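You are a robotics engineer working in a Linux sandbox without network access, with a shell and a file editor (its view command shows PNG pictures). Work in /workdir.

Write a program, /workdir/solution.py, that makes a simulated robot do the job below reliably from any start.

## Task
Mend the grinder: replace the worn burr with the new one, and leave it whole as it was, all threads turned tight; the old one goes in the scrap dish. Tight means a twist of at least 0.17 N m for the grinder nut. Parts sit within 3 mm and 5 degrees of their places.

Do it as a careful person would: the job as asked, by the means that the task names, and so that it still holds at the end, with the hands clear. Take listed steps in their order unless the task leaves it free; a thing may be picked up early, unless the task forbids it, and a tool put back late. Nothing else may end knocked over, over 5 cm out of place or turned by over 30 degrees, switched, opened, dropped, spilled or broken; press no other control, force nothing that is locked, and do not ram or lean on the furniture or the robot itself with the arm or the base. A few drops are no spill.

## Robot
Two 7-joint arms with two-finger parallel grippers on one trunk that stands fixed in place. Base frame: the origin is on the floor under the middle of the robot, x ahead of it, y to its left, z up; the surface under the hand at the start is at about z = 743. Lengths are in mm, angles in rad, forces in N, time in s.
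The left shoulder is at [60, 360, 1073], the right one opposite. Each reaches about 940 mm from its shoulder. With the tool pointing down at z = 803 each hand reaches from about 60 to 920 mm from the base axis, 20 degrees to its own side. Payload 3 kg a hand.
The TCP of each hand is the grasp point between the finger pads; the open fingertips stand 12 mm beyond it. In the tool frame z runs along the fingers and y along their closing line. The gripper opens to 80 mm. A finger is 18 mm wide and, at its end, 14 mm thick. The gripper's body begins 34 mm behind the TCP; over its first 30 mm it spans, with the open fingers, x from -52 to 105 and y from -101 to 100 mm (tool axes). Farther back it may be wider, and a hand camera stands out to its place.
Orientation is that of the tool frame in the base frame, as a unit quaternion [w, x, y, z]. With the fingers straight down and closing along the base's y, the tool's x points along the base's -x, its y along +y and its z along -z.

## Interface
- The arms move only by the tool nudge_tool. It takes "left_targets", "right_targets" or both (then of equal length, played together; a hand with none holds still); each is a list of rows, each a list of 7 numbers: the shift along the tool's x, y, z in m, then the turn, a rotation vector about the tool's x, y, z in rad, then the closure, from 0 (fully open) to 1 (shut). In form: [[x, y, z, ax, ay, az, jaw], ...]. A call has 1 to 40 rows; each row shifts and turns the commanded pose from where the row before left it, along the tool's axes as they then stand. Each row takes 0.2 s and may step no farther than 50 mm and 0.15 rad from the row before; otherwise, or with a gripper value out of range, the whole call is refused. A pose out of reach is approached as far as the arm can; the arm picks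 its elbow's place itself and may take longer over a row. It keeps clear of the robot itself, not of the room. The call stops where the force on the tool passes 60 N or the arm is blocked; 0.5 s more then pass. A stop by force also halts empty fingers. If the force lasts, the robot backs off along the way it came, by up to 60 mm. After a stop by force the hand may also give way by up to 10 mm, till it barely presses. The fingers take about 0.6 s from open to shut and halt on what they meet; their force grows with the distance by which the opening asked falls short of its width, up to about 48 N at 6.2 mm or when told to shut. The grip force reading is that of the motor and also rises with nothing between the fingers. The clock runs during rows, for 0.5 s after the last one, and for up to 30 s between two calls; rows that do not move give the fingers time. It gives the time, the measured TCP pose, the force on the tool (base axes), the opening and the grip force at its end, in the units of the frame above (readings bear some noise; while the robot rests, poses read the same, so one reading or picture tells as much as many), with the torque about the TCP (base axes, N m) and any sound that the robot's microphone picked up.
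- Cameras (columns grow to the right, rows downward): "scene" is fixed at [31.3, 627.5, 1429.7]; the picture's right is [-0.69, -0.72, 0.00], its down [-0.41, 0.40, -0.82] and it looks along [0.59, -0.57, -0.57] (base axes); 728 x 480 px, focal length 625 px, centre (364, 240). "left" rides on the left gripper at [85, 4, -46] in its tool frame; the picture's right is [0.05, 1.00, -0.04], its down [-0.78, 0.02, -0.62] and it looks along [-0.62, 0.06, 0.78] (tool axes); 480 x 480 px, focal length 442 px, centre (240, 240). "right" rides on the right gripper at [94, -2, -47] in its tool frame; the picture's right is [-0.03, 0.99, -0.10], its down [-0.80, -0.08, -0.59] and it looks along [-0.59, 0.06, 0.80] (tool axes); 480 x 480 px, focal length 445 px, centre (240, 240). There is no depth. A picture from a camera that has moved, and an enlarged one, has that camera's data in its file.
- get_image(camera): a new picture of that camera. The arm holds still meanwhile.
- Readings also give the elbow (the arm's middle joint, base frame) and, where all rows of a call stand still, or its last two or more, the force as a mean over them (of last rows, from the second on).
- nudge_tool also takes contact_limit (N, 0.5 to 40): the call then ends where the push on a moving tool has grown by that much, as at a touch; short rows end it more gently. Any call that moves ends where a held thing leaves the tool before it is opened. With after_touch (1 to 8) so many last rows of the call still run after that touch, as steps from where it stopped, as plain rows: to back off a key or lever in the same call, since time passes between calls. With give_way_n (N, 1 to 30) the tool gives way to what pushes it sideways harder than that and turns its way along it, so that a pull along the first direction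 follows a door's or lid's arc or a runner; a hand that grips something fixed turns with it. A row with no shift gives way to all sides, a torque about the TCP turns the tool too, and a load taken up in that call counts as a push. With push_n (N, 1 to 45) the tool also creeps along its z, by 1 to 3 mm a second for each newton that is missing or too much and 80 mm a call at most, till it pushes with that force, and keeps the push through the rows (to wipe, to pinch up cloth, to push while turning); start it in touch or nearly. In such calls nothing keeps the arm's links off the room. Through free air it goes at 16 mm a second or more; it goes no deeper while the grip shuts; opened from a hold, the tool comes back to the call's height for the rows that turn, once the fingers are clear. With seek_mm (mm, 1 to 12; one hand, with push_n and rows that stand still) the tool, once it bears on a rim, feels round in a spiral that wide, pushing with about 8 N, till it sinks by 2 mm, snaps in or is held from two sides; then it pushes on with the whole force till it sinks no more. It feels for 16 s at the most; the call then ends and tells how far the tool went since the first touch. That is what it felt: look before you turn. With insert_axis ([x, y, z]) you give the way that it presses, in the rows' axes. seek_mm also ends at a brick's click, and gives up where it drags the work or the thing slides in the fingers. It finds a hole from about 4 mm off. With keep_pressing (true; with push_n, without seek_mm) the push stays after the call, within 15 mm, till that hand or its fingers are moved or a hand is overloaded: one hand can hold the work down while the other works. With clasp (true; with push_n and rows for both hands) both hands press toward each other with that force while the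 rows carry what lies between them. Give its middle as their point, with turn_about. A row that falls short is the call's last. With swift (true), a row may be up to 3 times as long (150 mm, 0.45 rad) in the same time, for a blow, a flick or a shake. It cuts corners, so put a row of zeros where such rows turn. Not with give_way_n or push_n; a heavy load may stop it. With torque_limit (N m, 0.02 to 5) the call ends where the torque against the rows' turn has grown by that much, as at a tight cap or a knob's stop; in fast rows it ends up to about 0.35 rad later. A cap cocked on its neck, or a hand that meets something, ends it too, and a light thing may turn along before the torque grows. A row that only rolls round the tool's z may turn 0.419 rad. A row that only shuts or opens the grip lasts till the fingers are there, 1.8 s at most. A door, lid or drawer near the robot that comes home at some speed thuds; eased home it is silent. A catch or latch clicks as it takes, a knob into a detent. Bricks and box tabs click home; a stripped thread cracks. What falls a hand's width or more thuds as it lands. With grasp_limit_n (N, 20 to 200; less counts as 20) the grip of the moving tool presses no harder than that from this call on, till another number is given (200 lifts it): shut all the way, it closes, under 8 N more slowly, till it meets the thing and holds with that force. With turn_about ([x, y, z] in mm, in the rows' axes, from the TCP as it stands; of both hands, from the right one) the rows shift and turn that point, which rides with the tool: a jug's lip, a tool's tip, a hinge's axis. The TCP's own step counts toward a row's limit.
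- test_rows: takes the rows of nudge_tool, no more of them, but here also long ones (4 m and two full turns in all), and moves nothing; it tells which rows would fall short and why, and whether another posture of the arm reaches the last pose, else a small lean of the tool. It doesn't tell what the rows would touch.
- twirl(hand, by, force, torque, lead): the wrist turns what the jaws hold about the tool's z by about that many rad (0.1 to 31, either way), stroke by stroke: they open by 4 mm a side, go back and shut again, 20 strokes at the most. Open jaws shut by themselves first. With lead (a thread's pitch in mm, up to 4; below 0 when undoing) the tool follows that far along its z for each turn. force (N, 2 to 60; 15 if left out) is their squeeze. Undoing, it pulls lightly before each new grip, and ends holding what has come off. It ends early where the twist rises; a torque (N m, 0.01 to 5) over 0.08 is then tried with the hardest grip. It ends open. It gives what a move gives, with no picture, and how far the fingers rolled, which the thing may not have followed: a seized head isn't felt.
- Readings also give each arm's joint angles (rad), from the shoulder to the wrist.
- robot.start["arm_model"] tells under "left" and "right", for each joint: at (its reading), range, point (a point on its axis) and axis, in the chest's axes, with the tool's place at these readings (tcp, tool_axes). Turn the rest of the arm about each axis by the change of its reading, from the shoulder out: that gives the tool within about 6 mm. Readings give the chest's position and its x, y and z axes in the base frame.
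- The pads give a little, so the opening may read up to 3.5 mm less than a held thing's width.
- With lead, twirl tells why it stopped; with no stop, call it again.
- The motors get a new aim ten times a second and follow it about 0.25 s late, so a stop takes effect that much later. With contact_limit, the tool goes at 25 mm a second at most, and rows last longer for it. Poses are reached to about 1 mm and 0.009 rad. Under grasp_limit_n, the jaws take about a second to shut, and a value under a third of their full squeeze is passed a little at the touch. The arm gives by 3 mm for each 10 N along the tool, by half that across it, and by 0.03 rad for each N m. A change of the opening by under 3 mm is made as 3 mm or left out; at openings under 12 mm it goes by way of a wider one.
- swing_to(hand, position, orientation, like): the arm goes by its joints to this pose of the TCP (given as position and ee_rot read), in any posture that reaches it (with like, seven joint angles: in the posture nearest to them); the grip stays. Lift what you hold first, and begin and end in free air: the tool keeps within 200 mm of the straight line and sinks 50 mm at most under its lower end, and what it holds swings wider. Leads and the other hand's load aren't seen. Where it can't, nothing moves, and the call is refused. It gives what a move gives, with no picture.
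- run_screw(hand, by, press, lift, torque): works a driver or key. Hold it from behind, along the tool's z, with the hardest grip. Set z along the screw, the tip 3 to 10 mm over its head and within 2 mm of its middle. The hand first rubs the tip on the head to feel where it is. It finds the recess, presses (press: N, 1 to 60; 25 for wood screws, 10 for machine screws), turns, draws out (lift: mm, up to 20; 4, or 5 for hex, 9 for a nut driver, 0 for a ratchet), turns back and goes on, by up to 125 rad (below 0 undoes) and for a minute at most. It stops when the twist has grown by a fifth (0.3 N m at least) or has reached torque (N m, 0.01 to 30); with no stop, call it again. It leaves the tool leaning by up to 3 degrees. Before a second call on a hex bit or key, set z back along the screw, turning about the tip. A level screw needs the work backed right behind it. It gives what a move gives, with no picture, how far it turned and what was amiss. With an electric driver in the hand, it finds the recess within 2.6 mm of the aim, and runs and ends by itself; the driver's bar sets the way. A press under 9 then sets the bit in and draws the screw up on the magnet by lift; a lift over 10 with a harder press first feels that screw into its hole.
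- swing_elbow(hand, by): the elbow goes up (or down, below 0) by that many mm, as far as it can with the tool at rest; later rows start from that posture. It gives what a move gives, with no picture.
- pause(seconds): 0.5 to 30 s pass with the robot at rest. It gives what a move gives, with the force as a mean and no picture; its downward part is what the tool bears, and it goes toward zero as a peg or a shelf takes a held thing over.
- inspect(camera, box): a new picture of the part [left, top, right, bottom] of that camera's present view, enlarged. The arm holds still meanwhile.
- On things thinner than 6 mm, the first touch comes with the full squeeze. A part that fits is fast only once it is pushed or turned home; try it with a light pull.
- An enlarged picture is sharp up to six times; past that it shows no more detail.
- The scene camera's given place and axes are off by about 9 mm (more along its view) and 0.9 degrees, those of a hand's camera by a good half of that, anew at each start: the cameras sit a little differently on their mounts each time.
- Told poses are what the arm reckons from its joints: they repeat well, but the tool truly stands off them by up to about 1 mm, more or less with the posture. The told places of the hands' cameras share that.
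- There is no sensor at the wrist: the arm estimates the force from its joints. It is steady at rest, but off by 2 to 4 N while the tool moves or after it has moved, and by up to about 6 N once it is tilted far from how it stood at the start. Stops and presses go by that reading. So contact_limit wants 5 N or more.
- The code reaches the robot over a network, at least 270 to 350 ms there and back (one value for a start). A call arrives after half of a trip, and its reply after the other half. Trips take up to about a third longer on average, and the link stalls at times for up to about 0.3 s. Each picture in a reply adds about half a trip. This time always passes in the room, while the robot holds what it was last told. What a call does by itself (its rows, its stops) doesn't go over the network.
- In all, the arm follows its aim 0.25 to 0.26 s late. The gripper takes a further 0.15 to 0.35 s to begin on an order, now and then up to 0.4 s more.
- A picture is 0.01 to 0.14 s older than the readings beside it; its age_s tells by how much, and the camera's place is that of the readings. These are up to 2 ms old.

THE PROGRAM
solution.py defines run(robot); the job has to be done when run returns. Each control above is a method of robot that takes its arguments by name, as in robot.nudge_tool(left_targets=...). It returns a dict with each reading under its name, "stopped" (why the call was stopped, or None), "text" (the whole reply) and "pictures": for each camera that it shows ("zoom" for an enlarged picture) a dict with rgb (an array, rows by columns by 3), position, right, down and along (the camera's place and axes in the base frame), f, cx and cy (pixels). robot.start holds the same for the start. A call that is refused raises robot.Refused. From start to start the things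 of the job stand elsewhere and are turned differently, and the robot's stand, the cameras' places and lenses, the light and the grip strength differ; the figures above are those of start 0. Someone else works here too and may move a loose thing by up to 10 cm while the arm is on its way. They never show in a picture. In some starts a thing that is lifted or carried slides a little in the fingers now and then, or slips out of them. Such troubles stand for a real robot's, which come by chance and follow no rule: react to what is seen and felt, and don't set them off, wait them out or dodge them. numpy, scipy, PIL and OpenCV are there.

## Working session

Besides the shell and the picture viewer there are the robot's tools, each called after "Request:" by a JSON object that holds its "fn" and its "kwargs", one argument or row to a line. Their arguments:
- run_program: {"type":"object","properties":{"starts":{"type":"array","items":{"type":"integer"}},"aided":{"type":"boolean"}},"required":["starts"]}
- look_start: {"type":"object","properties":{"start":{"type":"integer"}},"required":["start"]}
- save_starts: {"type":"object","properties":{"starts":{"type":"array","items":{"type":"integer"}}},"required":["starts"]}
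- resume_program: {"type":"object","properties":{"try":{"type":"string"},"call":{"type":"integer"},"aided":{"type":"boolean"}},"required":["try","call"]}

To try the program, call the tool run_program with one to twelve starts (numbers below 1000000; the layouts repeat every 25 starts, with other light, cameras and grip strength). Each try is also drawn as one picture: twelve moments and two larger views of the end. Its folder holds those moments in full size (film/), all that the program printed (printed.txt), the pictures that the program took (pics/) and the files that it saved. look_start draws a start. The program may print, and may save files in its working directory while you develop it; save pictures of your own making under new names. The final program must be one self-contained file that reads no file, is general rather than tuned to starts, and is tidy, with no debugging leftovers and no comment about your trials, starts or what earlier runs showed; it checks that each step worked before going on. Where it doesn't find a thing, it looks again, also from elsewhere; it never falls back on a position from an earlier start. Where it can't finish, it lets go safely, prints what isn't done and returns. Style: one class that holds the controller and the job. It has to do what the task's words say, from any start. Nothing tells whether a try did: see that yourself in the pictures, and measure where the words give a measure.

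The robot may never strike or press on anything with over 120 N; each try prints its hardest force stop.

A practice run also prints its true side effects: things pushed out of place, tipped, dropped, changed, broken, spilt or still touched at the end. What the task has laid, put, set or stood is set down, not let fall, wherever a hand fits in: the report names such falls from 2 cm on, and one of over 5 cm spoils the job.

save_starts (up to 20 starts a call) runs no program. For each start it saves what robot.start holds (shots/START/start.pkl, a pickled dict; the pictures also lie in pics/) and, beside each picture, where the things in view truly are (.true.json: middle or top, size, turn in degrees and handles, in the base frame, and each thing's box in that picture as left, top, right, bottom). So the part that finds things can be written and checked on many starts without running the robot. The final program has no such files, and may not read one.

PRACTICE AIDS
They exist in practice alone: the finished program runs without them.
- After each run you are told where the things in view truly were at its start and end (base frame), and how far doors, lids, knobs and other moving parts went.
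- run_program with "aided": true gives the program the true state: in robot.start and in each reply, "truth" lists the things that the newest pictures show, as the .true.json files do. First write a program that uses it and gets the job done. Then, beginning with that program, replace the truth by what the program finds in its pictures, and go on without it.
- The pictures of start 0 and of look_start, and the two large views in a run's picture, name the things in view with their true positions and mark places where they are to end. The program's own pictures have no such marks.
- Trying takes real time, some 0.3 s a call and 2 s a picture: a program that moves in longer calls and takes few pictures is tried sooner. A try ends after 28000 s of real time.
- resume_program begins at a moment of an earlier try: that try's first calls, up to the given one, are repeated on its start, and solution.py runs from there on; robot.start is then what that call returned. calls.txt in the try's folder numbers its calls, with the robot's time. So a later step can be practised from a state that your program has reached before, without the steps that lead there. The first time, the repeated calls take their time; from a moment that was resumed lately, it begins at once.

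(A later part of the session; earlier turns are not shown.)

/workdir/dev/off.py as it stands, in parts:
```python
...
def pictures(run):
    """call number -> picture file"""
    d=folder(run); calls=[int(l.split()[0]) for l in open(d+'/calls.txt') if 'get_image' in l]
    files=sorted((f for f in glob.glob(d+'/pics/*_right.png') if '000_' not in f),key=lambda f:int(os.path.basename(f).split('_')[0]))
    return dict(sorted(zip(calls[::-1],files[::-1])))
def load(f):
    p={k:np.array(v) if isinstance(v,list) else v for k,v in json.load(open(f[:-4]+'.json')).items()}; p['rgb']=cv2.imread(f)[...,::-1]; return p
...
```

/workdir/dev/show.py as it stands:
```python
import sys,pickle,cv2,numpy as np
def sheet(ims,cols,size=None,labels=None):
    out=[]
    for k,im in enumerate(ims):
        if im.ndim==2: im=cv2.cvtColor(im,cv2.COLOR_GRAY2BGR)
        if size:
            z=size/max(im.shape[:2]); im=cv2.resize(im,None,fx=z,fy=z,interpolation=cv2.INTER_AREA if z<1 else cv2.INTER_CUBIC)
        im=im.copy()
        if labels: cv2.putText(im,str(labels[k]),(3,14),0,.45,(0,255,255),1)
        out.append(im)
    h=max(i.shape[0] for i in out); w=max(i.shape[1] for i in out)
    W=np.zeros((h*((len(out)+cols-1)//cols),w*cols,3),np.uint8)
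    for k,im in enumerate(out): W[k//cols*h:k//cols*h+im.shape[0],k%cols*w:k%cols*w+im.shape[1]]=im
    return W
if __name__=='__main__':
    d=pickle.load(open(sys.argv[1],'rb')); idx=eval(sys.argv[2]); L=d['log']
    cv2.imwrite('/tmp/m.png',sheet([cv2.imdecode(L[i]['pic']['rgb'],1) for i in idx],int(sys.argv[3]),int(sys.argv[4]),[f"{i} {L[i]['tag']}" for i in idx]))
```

View /workdir/pics/pp.png

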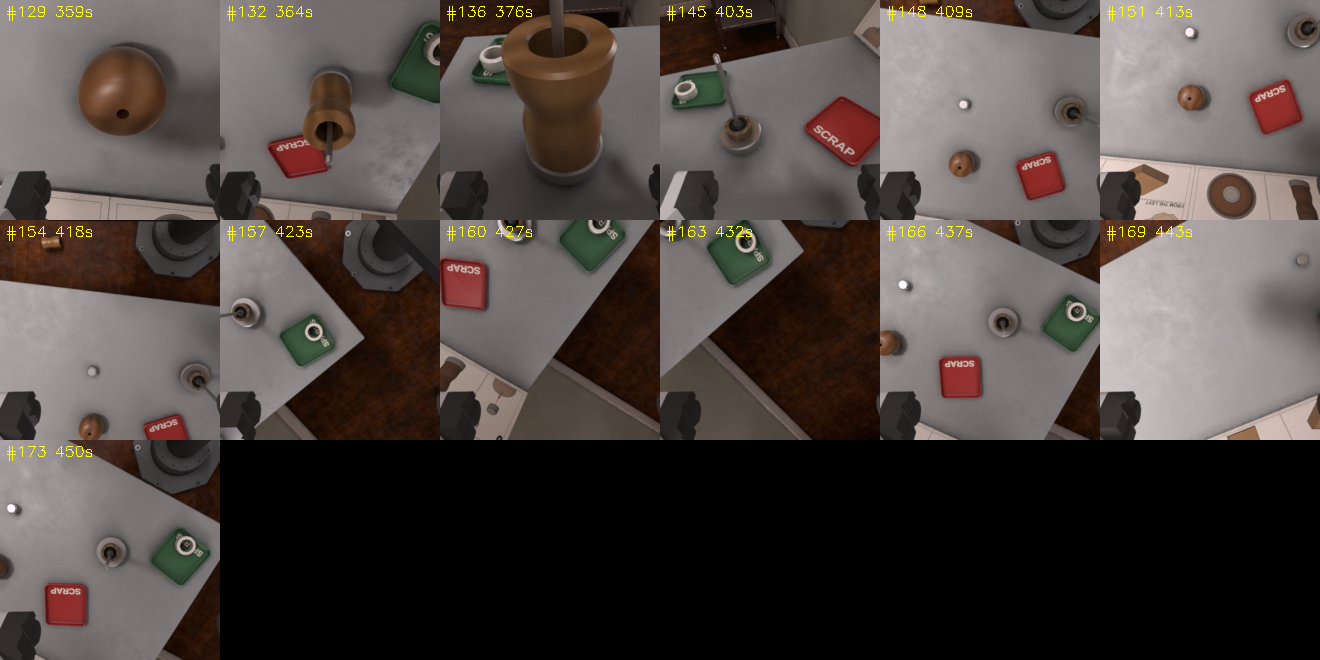

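```bash
cd /workdir && cat src/40_room.py
```

```text
    # ---------------------------------------------------------------- the map of the room

    def unfold(self, view, image, height=0):
        """An image laid on the map at a height over the table, and the cells that it shows past the fingers."""
        pixels, shown, _ = self.project(view, np.dstack([MAP, np.full(MAP.shape[:2], self.table + height)]))
        gap = view.opening / 2 - 13
        tips = self.project(view, view.at + np.array([[20, -gap, 18], [20, gap, 18]]) @ view.axes.T)[0]
        shown &= (pixels[..., 1] < tips[:, 1].min()) | ((pixels[..., 0] > tips[0, 0]) & (pixels[..., 0] < tips[1, 0]))
        return cv2.remap(image, pixels.astype(np.float32), None, cv2.INTER_LINEAR), shown

    def bare_table(self, views, middle):
        """The stretch without edges around a point, and the edges that border it."""
        seen, rough = np.zeros((2, *MAP.shape[:2]), bool)
        for view in views:
            gaps, shown = self.unfold(view, view.gaps.min(0))
            seen |= shown
            rough |= shown & (gaps < 3)
        patches = ndimage.label(rough)[0]
        rough &= np.bincount(patches.ravel())[patches] * CELL ** 2 > 400
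        bare = inset(~main_patch(inset(seen & ~rough) > 12, middle)) < 15
        return bare, rough & (inset(~bare) < 4)

    def map_table(self, views, middle):
        """The table is the rectangle round the bare stretch; the leaflets lean on the wall at its far side."""
        bare, border = self.bare_table(views, middle)
        ahead, leftward = (compass((np.arange(-55, 55.1, 0.5) + turn) * DEG)[:, :2] for turn in (0, 90))
        within, around = MAP[bare][::20], MAP[border]
        far, near, left = (np.array([bounding_line(within @ way, around @ way) for way in ways]).T
                           for ways in (ahead, -ahead, leftward))
        best = np.argmax(far[0] + 2 * near[0] + left[0])
        beyond, past_leaflet = (MAP @ ahead[way] - far[1, way] for way in (best, far[0].argmax()))
        sideways = MAP @ leftward[best]
        self.top = ((beyond < 5) & (beyond > np.percentile(beyond[bare], 0.5) - 6)
                    & (sideways < sideways[bare].max() + 4) & (sideways > sideways[bare].min() - 100))
        self.ground = np.clip(1.5 * np.maximum(beyond, past_leaflet * ~bare), 0, 290).astype(np.float32)
        self.table_tint = np.median(np.concatenate(
            [tint[shown & bare] for tint, shown in (self.unfold(view, view.tint) for view in views)]), 0)

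    def spot_dishes(self, views):
        """Note the dishes in the views: the scrap dish is red, the other one green. Names those that show whole."""
        whole = []
        seen, red, green = np.zeros((3, *MAP.shape[:2]), bool)
        for view in views:
            tint, shown = self.unfold(view, view.tint - self.table_tint.astype(np.float32), DISH_RIM)
            seen |= shown
            red |= shown & (tint[..., 0] > 0.3) & (tint[..., 1] < 0.45 * tint[..., 0])
            green |= shown & (tint[..., 0] < -0.08) & (tint[..., 1] - tint[..., 0] > 0.25)
        for name, colour in (('scrap dish', red), ('spares dish', green)):
            depth = inset(ndimage.binary_fill_holes(inset(~(colour & (inset(~self.top) < 12))) < 3))
            if depth.max() < 18:
                continue
            patches = ndimage.label(depth > 9)[0]
            patch = inset(patches != patches.flat[depth.argmax()]) < 7
            middle, sides, angle = cv2.minAreaRect(MAP[patch].astype(np.float32))
            if inset(seen)[patch].min() > 4 and 80 < min(sides) and max(sides) < 125:
                whole.append(name)
            if name in whole or name not in self.dishes:
                self.dishes[name] = SimpleNamespace(middle=np.array([*middle, self.table]),
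                                                    half=np.array(sides) / 2, angle=angle * DEG)
        return whole

    def skin(self, part):
        return part.base + self.scale * part.shape.skin @ frame_around(part.axis).T

    @staticmethod
    def depth_in(dish, points):
        """How far inside a dish's outline points lie."""
        sides = compass(dish.angle + np.array([0, 90 * DEG]))[:, :2]
        return (dish.half - np.abs((points[..., :2] - dish.middle[:2]) @ sides.T)).min(-1)

    def floor_under(self, point):
        return self.table + DISH_FLOOR * any(self.depth_in(dish, point) > 0 for dish in self.dishes.values())

    def heights(self, margin, without=(), hand='right'):
        """How high things stand over the table on each cell of the map, widened by a margin."""
        heights = self.ground.copy()
        for dish in self.dishes.values():
            depth = self.depth_in(dish, MAP)
            heights[depth > 0] = DISH_RIM
            heights[depth > 6] = DISH_FLOOR
        clouds = [self.skin(part) for name, part in self.things.items() if name not in without]
        if self.steadying is not None and hand == 'right':
            clouds.append(hand_points(self.steadying, FULL_OPENING))
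        for points in clouds:
            np.maximum.at(heights, cells(points), points[:, 2] - self.table)
        return cv2.dilate(heights, cv2.getStructuringElement(cv2.MORPH_ELLIPSE, (2 * (margin // CELL) + 1,) * 2))

    def clearance(self, points, heights):
        return (points[:, 2] - self.table - heights[cells(points)]).min()

    def arm_points(self, hand_pose, widest=USUAL_ELBOW_SWING):
        """Points of the right wrist and forearm, with the elbow up and swung to either side."""
        shoulder = np.add(self.state['chest position'], self.robot.start['arm_model']['right']['point'][0])
        along, behind, clouds = tool_axes(*hand_pose[3:])[:, 2], backed(hand_pose, HAND_LENGTH)[:3], []
        for swing in (-widest, 0, widest):
            wrist = behind
            for _ in range(3):
                stretch, ahead = np.linalg.norm(wrist - shoulder), unit(wrist - shoulder)
                cosine = (stretch ** 2 + FOREARM_LENGTH ** 2 - UPPER_ARM_LENGTH ** 2) / (2 * stretch * FOREARM_LENGTH)
                elbow_axis = rotation(ahead * swing) @ unit(np.cross(UP, ahead))
                forearm = rotation(elbow_axis * (np.arccos(min(cosine, 1)) + FOREARM_KINK)) @ ahead
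                joint = unit(np.cross(forearm, along))
                wrist = behind - WRIST_OFFSET * np.cross(along, joint)
            clouds += [wrist + points @ [np.cross(way, joint), joint, way]
                       for points, way in ((WRIST, along), (FOREARM, forearm))]
        return np.concatenate(clouds)

    def arm_room(self, hand_pose, heights):
        """The clearance of the right wrist and forearm at a pose, and as the hand backs off from it."""
        return self.clearance(np.r_[self.arm_points(hand_pose), self.arm_points(backed(hand_pose))], heights)

    def mind_elbow(self, poses):
        """The right arm picks its elbow's place. Where that leaves the forearm no room at the poses, raise it."""
        joints, heights = self.state['right_joint angles'], self.heights(14)
        swing = np.arcsin(abs(np.sin(joints[1]) * np.sin(joints[2]))) + 10 * DEG
        if swing > USUAL_ELBOW_SWING and any(self.clearance(self.arm_points(at, swing), heights) < 0 for at in poses):
            with suppress(self.robot.Refused):
                self.state = self.robot.swing_elbow(hand='right', by=300)
                self.aim['right'] = self.measured('right')

    def envelope(self, hand_pose, hand):
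        """Points of a hand and what goes with it, lowered by the room that they are given."""
        if hand == 'left':
            return hand_points(hand_pose, FULL_OPENING) - UP * HEADROOM['hand']
        load = self.held
        points = np.r_[hand_points(hand_pose, load.width if load else FULL_OPENING), self.arm_points(hand_pose)]
        points -= UP * HEADROOM['hand']
        return np.r_[points, self.skin(self.carried(hand_pose))[::5] - UP * HEADROOM[load.kind]] if load else points

    def route(self, stops, hand):
        """Poses, a row apart, that lead through the stops and over whatever stands in the way."""
        heights = self.heights(16, hand=hand)
        path = [self.here(hand)]
        for stop in stops:
            change = stop - path[-1]
            count = np.ceil(max(np.linalg.norm(change[:3]) / 10, np.hypot(*change[3:]) / 0.05, 1))
            path += list(np.linspace(path[-1], stop, int(count) + 1)[1:])
        path = np.array(path)
        needed = path[:, 2] + [max(0, -self.clearance(self.envelope(between, hand), heights)) for between in path]
        places = np.arange(len(path))
        lifted = path.copy()
        lifted[:, 2] = (needed - 16 * np.abs(places - places[:, None])).max(1)
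        path = np.r_[path[:1], lifted, path[-1:]]
        change = np.diff(path, axis=0)
        times = np.r_[0, np.cumsum(np.maximum(np.linalg.norm(change[:, :3], axis=1) / (130 if self.held else 190),
                                              np.hypot(change[:, 3], change[:, 4]) / 0.62) + 1e-6)]
        moments = np.linspace(0, times[-1], int(times[-1] / ROW_TIME) + 2)[1:]
        return np.stack([np.interp(moments, times, column) for column in path.T], 1)

    def follow(self, path, hand, then):
        """Go along a route: briskly at first, and by feel from where it leads down among the things."""
        lows = np.array([self.envelope(each, hand)[:, 2].min() for each in (self.here(hand), *path)]) - self.table
        first = np.argmax(np.r_[(np.diff(lows) < -2) & (lows[1:] < 140), True])
        self.go(*path[:first], hand=hand)
        if hand == 'right':
            self.mind_elbow([*path[first:], *then])
        self.go(*path[first:], hand=hand, speed=25, contact_limit=15)

    def travel(self, goal, hand='right', then=()):
        """Go to a pose in free air, provided that the poses to be taken from there are in reach too;
        a wrist that is bent backward needs some travel to spare."""
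        start = self.here(hand)
        bearing, distance = self.from_shoulder(hand, goal)
        easy = np.r_[(goal[:3] - compass(bearing) * (distance - 500))[:2], max(start[2], goal[2])]
        then = [*then, *(each + (0, 0, 0, 0, 7 * DEG) for each in then[:1] if each[4] > 95 * DEG)]
        for stops in ([goal], [pose(easy, *start[3:]), pose(easy, *goal[3:]), goal]):
            path = self.route(stops, hand)
            if self.in_reach([*path[::len(path) // 24 + 2], goal, *then], hand):
                self.follow(path, hand, then)
                return True
        return False

    def headings(self, point, dip, step=15):
        """The headings in which the right arm can hold its hand at a point without winding itself up."""
        low, high = (np.interp(dip, [46 * DEG, 90 * DEG], ends) for ends in ([30, 90], [325, 350]))
        return self.from_shoulder('right', point)[0] + np.arange(low, high + 1, step) * DEG

    def strain(self, hand_pose, hand='right'):
        """How awkward a pose is for the arm: wound up, stretched, or cramped, the more with the wrist bent back."""
        bearing, _ = self.from_shoulder(hand, hand_pose)
        wound = SIDE[hand] * (hand_pose[3] - bearing) / DEG - np.interp(hand_pose[4] / DEG, [35, 90], [60, 180])
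        wrist = backed(hand_pose, HAND_LENGTH)
        stretch = np.hypot(self.from_shoulder(hand, wrist)[1], wrist[2] - self.state['chest position'][2])
        cramp = np.interp(hand_pose[4] / DEG, [105, 120], [400, 520]) - stretch
        return abs(wound) / 60 + (max(0, stretch - 710, cramp) / 45) ** 2
```

```bash
cd /workdir && cat dev/off.py | head -60; cat dev/x_drop.py; cat dev/tail.py; grep -l "barrel slipped" runs/*/printed.txt; python - <<'EOF'
import json,sys
sys.path.insert(0,'dev')
from off import *
P=pictures('062_start203')
for k in (136,145,148):
    j=json.load(open(P[k].replace('.png','.json'))); print(k,j)
EOF
```

```text
"""offline helpers: load the sections as a module, replay logged pictures"""
import sys,glob,pickle,types,time,cv2,numpy as np
sys.path.insert(0,'/workdir/dev')
from show import sheet
S=types.ModuleType('S'); src=''.join(open(f).read() for f in sorted(glob.glob(__import__('os').environ.get('SRC','/workdir/src')+'/[0-8]*.py'))); open('/tmp/S.py','w').write(src); exec(compile(src,'/tmp/S.py','exec'),S.__dict__)
np.set_printoptions(suppress=True,linewidth=200,precision=2)
NAMES={'foot':'grinder foot','barrel':'grinder barrel','head':'grinder head','nut':'grinder nut','burr':'worn burr'}
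def pic(e):
    p=dict(e['pic']); p['rgb']=cv2.imdecode(p['rgb'],1)[...,::-1]; return p
def mender(d,s=None):
    st=dict(d['start'])
    if 'pictures' not in st: st['pictures']=pickle.load(open(f'/workdir/shots/{s}/start.pkl','rb'))['pictures']
    return S.GrinderMender(types.SimpleNamespace(start=st))
def view(m,e):
    p=pic(e); v=m.digest(p); v.im=np.ascontiguousarray(p['rgb'][...,::-1]); return v
def draw(m,v,parts,size=400,crop=True):
    P,n,_=m.outline(v,parts); uv,ins,_=m.project(v,P)
    if not ins.any(): return cv2.resize(v.im,(size,size))
    uv,n=uv[ins],n[ins]; g=m.nearest_edges(v,uv,n,1.5)[1]
    c=(uv.max(0)+uv.min(0))/2; z=size/(np.ptp(uv,axis=0).max()+30)
    if not crop: c=np.array([240,240]); z=size/480
    im=cv2.warpAffine(v.im,np.array([[z,0,size/2-z*c[0]],[0,z,size/2-z*c[1]]]),(size,size),flags=cv2.INTER_CUBIC)
    for p,k in zip(uv,g): cv2.circle(im,tuple(np.round((p-c)*z+size/2).astype(int)),1,(0,255,0) if k else (0,0,255),-1)
    return im
def calibrated(s):
    d=pickle.load(open(f'/workdir/data/a{s}.pkl','rb')); L=d['log']; f=L[4]['truth']['grinder foot']
    m=mender(d,s); V=[view(m,e) for e in L]
    P=[m.part(n,np.r_[f['centre'][:2],m.table+S.SEAT[n]]) for n in ('foot','barrel','head','nut')]; W=[]
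    for v in V[:11]:
        sc,e=m.sweep(v,P,S.square(40,2))
        if sc>0.5: v.error=e; W.append(v)
    m.fit(W,P,[16,14,12,10,8,6,5,4,3,3,2,2,2],shift=(15,15,10),play=(.5,.5,.3),calibrate=True)
    return m,V,L,P
import json,os
def folder(run): return run if os.path.isdir(run) else f'/workdir/runs/{run}'
def pictures(run):
    """call number -> picture file"""
    d=folder(run); calls=[int(l.split()[0]) for l in open(d+'/calls.txt') if 'get_image' in l]
    files=sorted((f for f in glob.glob(d+'/pics/*_right.png') if '000_' not in f),key=lambda f:int(os.path.basename(f).split('_')[0]))
    return dict(sorted(zip(calls[::-1],files[::-1])))
def load(f):
    p={k:np.array(v) if isinstance(v,list) else v for k,v in json.load(open(f[:-4]+'.json')).items()}; p['rgb']=cv2.imread(f)[...,::-1]; return p
def restore(run,call):
    """the mender as it was at the last snapshot before a call, and a function giving views by call number"""
    d=pickle.load(open(folder(run)+'/state.pkl','rb')); m=S.GrinderMender(types.SimpleNamespace(start=d['start']))
    ks=[k for k in d['saves'] if k<=call]
    if ks: vars(m).update(d['saves'][max(ks)])
    P=pictures(run)
    def V(n):
        p=load(P[n]); v=m.digest(p); v.im=np.ascontiguousarray(p['rgb'][...,::-1]); return v
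    return m,V

def RESUME(m):
    f = m.robot.T['grinder foot']['centre']; key = min(FEET, key=lambda k: np.hypot(FEET[k][0] - f[0], FEET[k][1] - f[1]))
    plan = list(PLAN.get(key, [])); count = {}; nudge = m.nudge
    def dropping(h, rows, **o):
        who = [f.name for f in traceback.extract_stack()]
        if m.held and h == 'right' and 'travel' in who and len(rows) > 6:
            n = m.held.name; count[n] = count.get(n, 0) + 1
            for p in plan:
                if p[:2] == (n, count[n]):
                    k = int(p[2] * (len(rows) - 4)); jaw = 1 - (m.width(m.held.kind) + 7) / 80; m.log('DROP', n)
                    m.robot.nudge_tool(right_targets=rows[:k] + [r[:6] + [jaw] for r in rows[k:k + 4]])
                    for r in rows[:k + 4]:
                        at, axes = m.aim[h]; m.aim[h] = (at + 1000 * axes @ r[:3], axes @ rotation(r[3:6]))
                    return nudge(h, [[0.] * 6 + [1.]])
        return nudge(h, rows, **o)
    m.nudge = dropping; m.mend()
FEET = {0: [401.0, 61.0], 1: [500.0, -80.0], 2: [584.0, -170.0], 3: [531.0, -129.0], 4: [585.0, -84.0], 5: [433.0, 46.0], 6: [764.0, -15.0], 7: [477.0, 57.0], 8: [435.0, -60.0], 9: [658.0, -89.0], 10: [501.0, 32.0], 11: [514.0, -139.0], 12: [513.0, 28.0], 13: [347.0, -161.0], 14: [713.0, -97.0], 15: [579.0, 74.0], 16: [714.0, -8.0], 17: [554.0, -223.0], 18: [505.0, -95.0], 19: [533.0, -114.0], 20: [587.0, -62.0], 21: [598.0, -31.0], 22: [560.0, 25.0], 23: [458.0, -43.0], 24: [534.0, -74.0]}
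PLAN = {24: [('nut', 2, .3), ('nut', 1, .5)], 20: [('head', 1, .3)], 21: [('barrel', 1, .4)], 22: [('nut', 1, .2), ('worn burr', 1, .3)], 16: [('new burr', 1, .4)], 13: [('head', 2, .6), ('barrel', 2, .3)], 11: [('nut', 1, .1), ('head', 1, .1)], 4: [('worn burr', 1, .2), ('new burr', 1, .8)], 7: [('barrel', 1, .2)], 17: [('nut', 2, .8), ('head', 2, .8)], 18: [('barrel', 2, .6)], 19: [('new burr', 1, .5), ('nut', 2, .6)]}

# ======================================================================= development hooks
import pickle, time, traceback, sys
from copy import deepcopy
TRUE = {'foot': 'grinder foot', 'barrel': 'grinder barrel', 'head': 'grinder head', 'nut': 'grinder nut', 'worn burr': 'worn burr', 'new burr': 'burr'}
np.set_printoptions(suppress=True, linewidth=250, precision=1, floatmode='fixed')
class Spy:
    def __init__(s, robot): s._r = robot; s.start = robot.start; s.Refused = robot.Refused; s.n = 0; s.m = None; s.T = {}; s.t = 0; s.take(robot.start)
    def take(s, r):
        s.t = r.get('time_s', s.t)
        for t in r.get('truth') or []:
            o = s.T.get(t['name']); s.T[t['name']] = t
            if s.m and o and 'centre' in t and 'leaf' not in t['name'] and (np.abs(np.subtract(o['centre'], t['centre'])).max() > 1.5 or abs(o['tilt'] - t['tilt']) > 2):
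                s.m.log('    TRUE', t['name'], t['centre'], 'tilt', t['tilt'], 'yaw', t['yaw'])
    def __getattr__(s, name):
        def call(**kw):
            r = getattr(s._r, name)(**kw); s.n += 1; s.take(r); return r
        return call
class Dev(GrinderMender):
    def __init__(s, robot):
        s.f = open('log.txt', 'w'); spy = Spy(robot); super().__init__(spy); spy.m = s; s.saves = {}
    def log(s, *a): print(f'#{s.robot.n} {s.robot.t:.0f}s', *a, file=s.f, flush=True)
    def nudge(s, h, rows, **o):
        who = [f.name for f in traceback.extract_stack()[-5:-1] if f.name != 'wrap']
        try: return super().nudge(h, rows, **o)
        finally:
            r = s.state; p = s.measured(h)[0]
            extra = [l[:150] for l in r['text'].split('\n') if not l.startswith(('left_', 'right_', 'time_s', 'chest')) and l != r['stopped'] and 'joints allow' not in l and 'stops so far' not in l]
            s.log('      .', '>'.join(who[-2:]), h[0], len(rows), p - UP * s.table, (s.here(h)[3:] / DEG).round().astype(int), 'e', p - s.aim[h][0], 'F', np.array(r[h + '_ft_force']), 'Tz', r[h + '_ft_torque'][2], 'op', r[h + '_opening'], 'J', np.array(r[h + '_joint angles']), 'STOP ' + r['stopped'][:90] if r['stopped'] else '', *extra)
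    def err(s, name):
        t = s.robot.T.get(TRUE[name]); p = s.things.get(name)
        if p is None: return f'{name}: none'
        return f"{name} {s.middle(p)} tilt {np.degrees(np.arccos(np.clip(p.axis[2],-1,1))):.0f}" + (f" err {s.middle(p) - t['centre']} truetilt {t['tilt']}" if t else '')
    def agreement(s, *a):
        r = super().agreement(*a); s.last = max(getattr(s, 'last', 0), r); return r
    def spot(s, view, parts, *a, **k):
        s.last = 0; ok = super().spot(view, parts, *a, **k)
        s.log('    spot', ok, round(s.last, 2), ' | '.join(s.err(n) for n, p in s.things.items() if any(p is q for q in (parts[0], parts[-1])))); return ok
    def turn_down(s, *a):
        r = super().turn_down(*a); T = s.robot.T
        s.log('    twist', r, 'left', s.state['left_ft_force'][2], *[T[n]['yaw'] for n in ('grinder nut', 'grinder foot') if n in T]); return r
    def in_reach(s, path, hand='right'):
        ok = super().in_reach(path, hand)
        if not ok: s.log('    not in reach', hand, path[-1][:3], path[-1][3:] / DEG)
        return ok
    def snapshot(s):
        s.saves[s.robot.n] = deepcopy({k: v for k, v in vars(s).items() if k not in ('robot', 'f', 'saves', 'state') and not callable(v)})
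def hook(name):
    fn = getattr(GrinderMender, name)
    def wrap(s, *a, **k):
        label = [x for x in a if isinstance(x, str)]
        if name in ('prepare', 'lay_aside', 'scrap', 'put_on'): s.snapshot(); s.log('==', name, *label)
        try: r = fn(s, *a, **k)
        except Exception as e: s.log('  !!', name, *label, repr(e), '' if type(e) in (LookupError, RuntimeError) else traceback.format_exc()); raise
        s.log('  ', name, *label, '->', s.err(label[0]) if name in ('find', 'confirm') else r if isinstance(r, (bool, list)) else ''); return r
    wrap.__name__ = name; setattr(Dev, name, wrap)
for _n in 'prepare lay_aside scrap put_on tighten calibrate find confirm hunt pick set_down slide_on steady unscrew screw_on recover spot_dishes find_stack make_room'.split(): hook(_n)
def run(robot):
    m = Dev(robot); t0 = time.time()
    try:
        if 'RESUME' in globals(): RESUME(m)
        else: m.mend()
    except Exception: m.log(traceback.format_exc()); print(traceback.format_exc()[-600:])
    finally:
        m.log('END scale', m.scale, 'table', m.table, 'eye', m.eye_at - m.mount[0], 'real', time.time() - t0); m.snapshot()
        pickle.dump(dict(saves=m.saves, start=robot.start), open('state.pkl', 'wb'))
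runs/029_start2/printed.txt
runs/033_start14/printed.txt
runs/033_start2/printed.txt
runs/035_start78/printed.txt
runs/039_start13/printed.txt
runs/039_start18/printed.txt
runs/039_start21/printed.txt
runs/039_start7/printed.txt
runs/040_start21/printed.txt
runs/040_start7/printed.txt
runs/041_start105/printed.txt
runs/041_start106/printed.txt
runs/041_start112/printed.txt
runs/043_start105/printed.txt
runs/043_start112/printed.txt
runs/043_start14/printed.txt
runs/043_start15/printed.txt
runs/043_start9/printed.txt
runs/046_start147/printed.txt
runs/046_start148/printed.txt
runs/048_start32/printed.txt
runs/048_start38/printed.txt
runs/048_start43/printed.txt
runs/048_start46/printed.txt
runs/050_start160/printed.txt
runs/050_start161/printed.txt
runs/058_start157/printed.txt
runs/062_start203/printed.txt
136 {'position': [529.2, -233.2, 931.6], 'right': [0.9942, -0.0798, -0.0718], 'down': [-0.1073, -0.7485, -0.6544], 'along': [-0.0015, 0.6583, -0.7527], 'f': 453.4, 'cx': 240.0, 'cy': 240.0, 'age_s': 0.025}
145 {'position': [534.4, -339.1, 1043.8], 'right': [0.9357, -0.3454, -0.0713], 'down': [-0.3047, -0.6896, -0.657], 'along': [0.1778, 0.6365, -0.7504], 'f': 453.4, 'cx': 240.0, 'cy': 240.0, 'age_s': 0.033}
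148 {'position': [458.8, -284.3, 1240.8], 'right': [-0.0422, 0.9983, -0.0386], 'down': [0.9861, 0.0478, 0.1596], 'along': [0.1611, -0.0313, -0.9865], 'f': 453.4, 'cx': 240.0, 'cy': 240.0, 'age_s': 0.028}
```

```bash
cd /workdir && awk '{d=$2-p; p=$2; printf "%s:%s:%s(%.1f) ", $1,$2,substr($4,1,4),d}' runs/062_start205/calls.txt | fold -w 200
```

```text
1:1.7:nudg(1.7) 2:2.0:test(0.3) 3:4.2:nudg(2.2) 4:4.5:get_(0.3) 5:5.2:test(0.7) 6:7.2:nudg(2.0) 7:7.5:get_(0.3) 8:8.1:test(0.6) 9:11.6:nudg(3.5) 10:11.9:get_(0.3) 11:12.5:test(0.6) 12:14.3:nudg(1.8) 1
3:14.6:get_(0.3) 14:18.2:test(3.6) 15:20.5:nudg(2.3) 16:20.8:get_(0.3) 17:21.4:test(0.6) 18:27.1:nudg(5.7) 19:27.4:get_(0.3) 20:28.0:test(0.6) 21:32.3:nudg(4.3) 22:32.6:get_(0.3) 23:33.2:test(0.6) 24:
37.5:nudg(4.3) 25:37.8:get_(0.3) 26:38.4:test(0.6) 27:41.0:nudg(2.6) 28:45.5:nudg(4.5) 29:45.8:get_(0.3) 30:59.7:test(13.9) 31:62.4:nudg(2.7) 32:62.7:get_(0.3) 33:63.4:test(0.7) 34:65.2:nudg(1.8) 35:6
5.5:get_(0.3) 36:66.3:test(0.8) 37:69.5:nudg(3.2) 38:69.9:get_(0.4) 39:71.4:test(1.5) 40:74.2:nudg(2.8) 41:78.1:nudg(3.9) 42:78.4:get_(0.3) 43:79.1:test(0.7) 44:81.3:nudg(2.2) 45:86.0:nudg(4.7) 46:86.
4:get_(0.4) 47:88.3:test(1.9) 48:90.7:nudg(2.4) 49:91.0:get_(0.3) 50:92.0:test(1.0) 51:98.5:nudg(6.5) 52:98.8:get_(0.3) 53:99.8:test(1.0) 54:102.6:nudg(2.8) 55:110.7:nudg(8.1) 56:111.0:get_(0.3) 57:11
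3.2:nudg(2.2) 58:116.8:nudg(3.6) 59:118.9:nudg(2.1) 60:121.8:nudg(2.9) 61:122.1:test(0.3) 62:126.4:nudg(4.3) 63:126.7:get_(0.3) 64:128.9:nudg(2.2) 65:131.5:nudg(2.6) 66:132.9:nudg(1.4) 67:134.8:nudg(1
.9) 68:139.4:nudg(4.6) 69:143.9:nudg(4.5) 70:148.5:nudg(4.6) 71:153.1:nudg(4.6) 72:157.8:nudg(4.7) 73:162.2:nudg(4.4) 74:166.8:nudg(4.6) 75:171.3:nudg(4.5) 76:175.9:nudg(4.6) 77:180.3:nudg(4.4) 78:184
.9:nudg(4.6) 79:189.6:nudg(4.7) 80:194.0:nudg(4.4) 81:198.7:nudg(4.7) 82:203.3:nudg(4.6) 83:207.9:nudg(4.6) 84:212.6:nudg(4.7) 85:216.8:nudg(4.2) 86:221.5:nudg(4.7) 87:226.3:nudg(4.8) 88:230.8:nudg(4.
5) 89:235.4:nudg(4.6) 90:239.9:nudg(4.5) 91:241.1:nudg(1.2) 92:242.3:nudg(1.2) 93:245.4:test(3.1) 94:247.1:nudg(1.7) 95:255.9:nudg(8.8) 96:258.9:nudg(3.0) 97:261.4:nudg(2.5) 98:263.2:nudg(1.8) 99:265.
2:nudg(2.0) 100:266.6:nudg(1.4) 101:268.1:nudg(1.5) 102:270.3:nudg(2.2) 103:270.6:test(0.3) 104:274.6:nudg(4.0) 105:275.0:get_(0.4) 106:275.7:test(0.7) 107:278.1:nudg(2.4) 108:278.5:get_(0.4) 109:279.
5:test(1.0) 110:280.9:nudg(1.4) 111:281.3:get_(0.4) 112:283.2:nudg(1.9) 113:286.8:nudg(3.6) 114:288.7:nudg(1.9) 115:290.9:nudg(2.2) 116:294.3:test(3.4) 117:295.5:nudg(1.2) 118:304.4:nudg(8.9) 119:307.
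2:nudg(2.8) 120:310.1:nudg(2.9) 121:311.5:nudg(1.4) 122:313.5:nudg(2.0) 123:313.8:get_(0.3) 124:314.6:test(0.8) 125:317.0:nudg(2.4) 126:317.4:get_(0.4) 127:318.7:test(1.3) 128:321.5:nudg(2.8) 129:327.
4:nudg(5.9) 130:327.7:get_(0.3) 131:329.3:nudg(1.6) 132:332.9:nudg(3.6) 133:334.9:nudg(2.0) 134:338.9:nudg(4.0) 135:341.8:test(2.9) 136:343.2:nudg(1.4) 137:352.0:nudg(8.8) 138:360.9:nudg(8.9) 139:363.
7:nudg(2.8) 140:367.7:nudg(4.0) 141:369.1:nudg(1.4) 142:370.4:nudg(1.3) 143:371.8:nudg(1.4) 144:373.8:nudg(2.0) 145:374.1:get_(0.3) 146:374.8:test(0.7) 147:378.5:nudg(3.7) 148:378.8:get_(0.3) 149:379.
5:test(0.7) 150:381.5:nudg(2.0) 151:381.9:get_(0.4) 152:382.7:test(0.8) 153:390.2:nudg(7.5) 154:390.5:get_(0.3) 155:392.2:nudg(1.7) 156:395.2:nudg(3.0) 157:397.1:nudg(1.9) 158:400.7:nudg(3.6) 159:402.
3:test(1.6) 160:403.3:nudg(1.0) 161:412.2:nudg(8.9) 162:414.2:nudg(2.0) 163:417.0:nudg(2.8) 164:418.4:nudg(1.4) 165:420.5:nudg(2.1) 166:420.9:test(0.4) 167:422.9:nudg(2.0) 168:423.3:get_(0.4) 169:424.
0:test(0.7) 170:425.4:nudg(1.4) 171:427.4:nudg(2.0) 172:427.8:get_(0.4) 173:428.5:test(0.7) 174:430.5:nudg(2.0) 175:430.9:get_(0.4) 176:431.6:test(0.7) 177:433.2:nudg(1.6) 178:435.5:nudg(2.3) 179:435.
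8:get_(0.3) 180:436.8:test(1.0) 181:443.3:nudg(6.5) 182:443.6:get_(0.3) 183:445.2:nudg(1.6) 184:445.6:get_(0.4) 185:448.8:nudg(3.2) 186:450.2:nudg(1.4) 187:450.7:test(0.5) 188:454.4:nudg(3.7) 189:458.
0:nudg(3.6) 190:462.6:nudg(4.6) 191:465.6:nudg(3.0) 192:467.0:nudg(1.4) 193:469.0:nudg(2.0) 194:469.4:get_(0.4) 195:470.0:get_(0.6) 196:470.8:test(0.8) 197:473.6:nudg(2.8) 198:474.0:get_(0.4) 199:475.
1:test(1.1) 200:476.8:nudg(1.7) 201:482.7:nudg(5.9) 202:484.1:nudg(1.4) 203:489.6:nudg(5.5) 204:490.0:test(0.4) 205:494.4:nudg(4.4) 206:494.8:get_(0.4) 207:495.6:test(0.8) 208:498.9:nudg(3.3) 209:499.
3:get_(0.4) 210:500.1:test(0.8) 211:503.4:nudg(3.3) 212:503.8:get_(0.4) 213:504.6:test(0.8) 214:508.0:nudg(3.4) 215:508.4:get_(0.4) 216:510.6:test(2.2) 217:514.2:nudg(3.6) 218:514.5:get_(0.3) 219:515.
2:test(0.7) 220:519.4:nudg(4.2) 221:519.8:get_(0.4) 222:523.6:test(3.8) 223:526.0:nudg(2.4) 224:534.6:nudg(8.6) 225:535.0:get_(0.4) 226:536.5:nudg(1.5) 227:536.8:get_(0.3) 228:540.6:nudg(3.8) 229:542.
6:nudg(2.0) 230:543.2:test(0.6) 231:548.0:nudg(4.8) 232:553.1:nudg(5.1) 233:557.5:nudg(4.4) 234:561.0:nudg(3.5) 235:562.7:nudg(1.7) 236:563.9:nudg(1.2) 237:565.4:nudg(1.5) 238:567.4:nudg(2.0) 239:567.
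7:get_(0.3) 240:568.4:get_(0.7) 241:569.3:test(0.9) 242:572.4:nudg(3.1) 243:572.7:get_(0.3) 244:573.6:test(0.9) 245:575.1:nudg(1.5) 246:580.4:nudg(5.3) 247:580.7:get_(0.3) 248:582.4:nudg(1.7) 249:582.
7:get_(0.3) 250:586.6:nudg(3.9) 251:588.5:nudg(1.9) 252:588.9:test(0.4) 253:592.3:nudg(3.4) 254:592.7:get_(0.4) 255:596.9:nudg(4.2) 256:599.1:nudg(2.2) 257:601.2:nudg(2.1) 258:603.2:nudg(2.0) 259:603.
5:get_(0.3) 260:604.2:get_(0.7) 261:605.2:test(1.0) 262:606.6:nudg(1.4) 263:612.3:nudg(5.7) 264:612.6:get_(0.3) 265:613.3:test(0.7) 266:617.9:nudg(4.6) 267:618.2:get_(0.3) 268:619.1:test(0.9) 269:621.
9:nudg(2.8) 270:630.0:nudg(8.1) 271:630.3:get_(0.3) 272:632.4:nudg(2.1) 273:636.0:nudg(3.6) 274:638.1:nudg(2.1) 275:641.0:nudg(2.9) 276:641.5:test(0.5) 277:643.6:nudg(2.1) 278:650.4:nudg(6.8) 279:650.
8:get_(0.4) 280:652.6:nudg(1.8) 281:652.9:get_(0.3) 282:655.7:nudg(2.8) 283:657.3:nudg(1.6) 284:657.8:test(0.5) 285:662.2:nudg(4.4) 286:662.6:get_(0.4) 287:664.9:nudg(2.3) 288:666.8:nudg(1.9) 289:668.
5:nudg(1.7) 290:669.8:nudg(1.3) 291:673.2:nudg(3.4) 292:675.0:nudg(1.8) 293:678.2:nudg(3.2) 294:680.0:nudg(1.8) 295:683.1:nudg(3.1) 296:684.9:nudg(1.8) 297:688.9:nudg(4.0) 298:691.5:nudg(2.6) 299:694.
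5:nudg(3.0) 300:697.1:nudg(2.6) 301:700.4:nudg(3.3) 302:702.2:nudg(1.8) 303:705.4:nudg(3.2) 304:707.2:nudg(1.8) 305:710.0:nudg(2.8) 306:711.8:nudg(1.8) 307:715.1:nudg(3.3) 308:716.9:nudg(1.8) 309:719.
9:nudg(3.0) 310:722.1:nudg(2.2) 311:725.4:nudg(3.3) 312:727.6:nudg(2.2) 313:730.6:nudg(3.0) 314:732.8:nudg(2.2) 315:736.0:nudg(3.2) 316:738.3:nudg(2.3) 317:741.3:nudg(3.0) 318:743.6:nudg(2.3) 319:746.
8:nudg(3.2) 320:748.6:nudg(1.8) 321:751.8:nudg(3.2) 322:754.4:nudg(2.6) 323:757.5:nudg(3.1) 324:759.3:nudg(1.8) 325:762.3:nudg(3.0) 326:764.1:nudg(1.8) 327:767.4:nudg(3.3) 328:769.2:nudg(1.8) 329:772.
3:nudg(3.1) 330:774.1:nudg(1.8) 331:777.2:nudg(3.1) 332:779.0:nudg(1.8) 333:782.0:nudg(3.0) 334:783.8:nudg(1.8) 335:787.0:nudg(3.2) 336:789.0:nudg(2.0) 337:792.1:nudg(3.1) 338:793.9:nudg(1.8) 339:797.
1:nudg(3.2) 340:798.9:nudg(1.8) 341:802.1:nudg(3.2) 342:804.0:nudg(1.9) 343:807.0:nudg(3.0) 344:808.8:nudg(1.8) 345:811.9:nudg(3.1) 346:813.7:nudg(1.8) 347:816.5:nudg(2.8) 348:818.3:nudg(1.8) 349:821.
4:nudg(3.1) 350:823.6:nudg(2.2) 351:826.6:nudg(3.0) 352:828.3:nudg(1.7) 353:831.5:nudg(3.2) 354:832.6:nudg(1.1) 355:835.3:nudg(2.7) 356:836.4:nudg(1.1) 357:839.5:nudg(3.1) 358:840.6:nudg(1.1) 359:842.
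0:nudg(1.4) 360:844.0:nudg(2.0) 361:845.8:nudg(1.8) 362:847.4:nudg(1.6) 363:849.6:nudg(2.2) 364:850.0:test(0.4) 365:854.0:nudg(4.0) 366:854.4:get_(0.4) 367:855.4:test(1.0) 368:860.8:nudg(5.4) 369:861.
1:get_(0.3) 370:861.8:test(0.7) 371:864.0:nudg(2.2) 372:866.8:nudg(2.8) 373:867.2:get_(0.4) 374:868.5:nudg(1.3) 375:871.9:nudg(3.4) 376:872.4:test(0.5) 377:875.9:nudg(3.5) 378:876.3:get_(0.4) 
```

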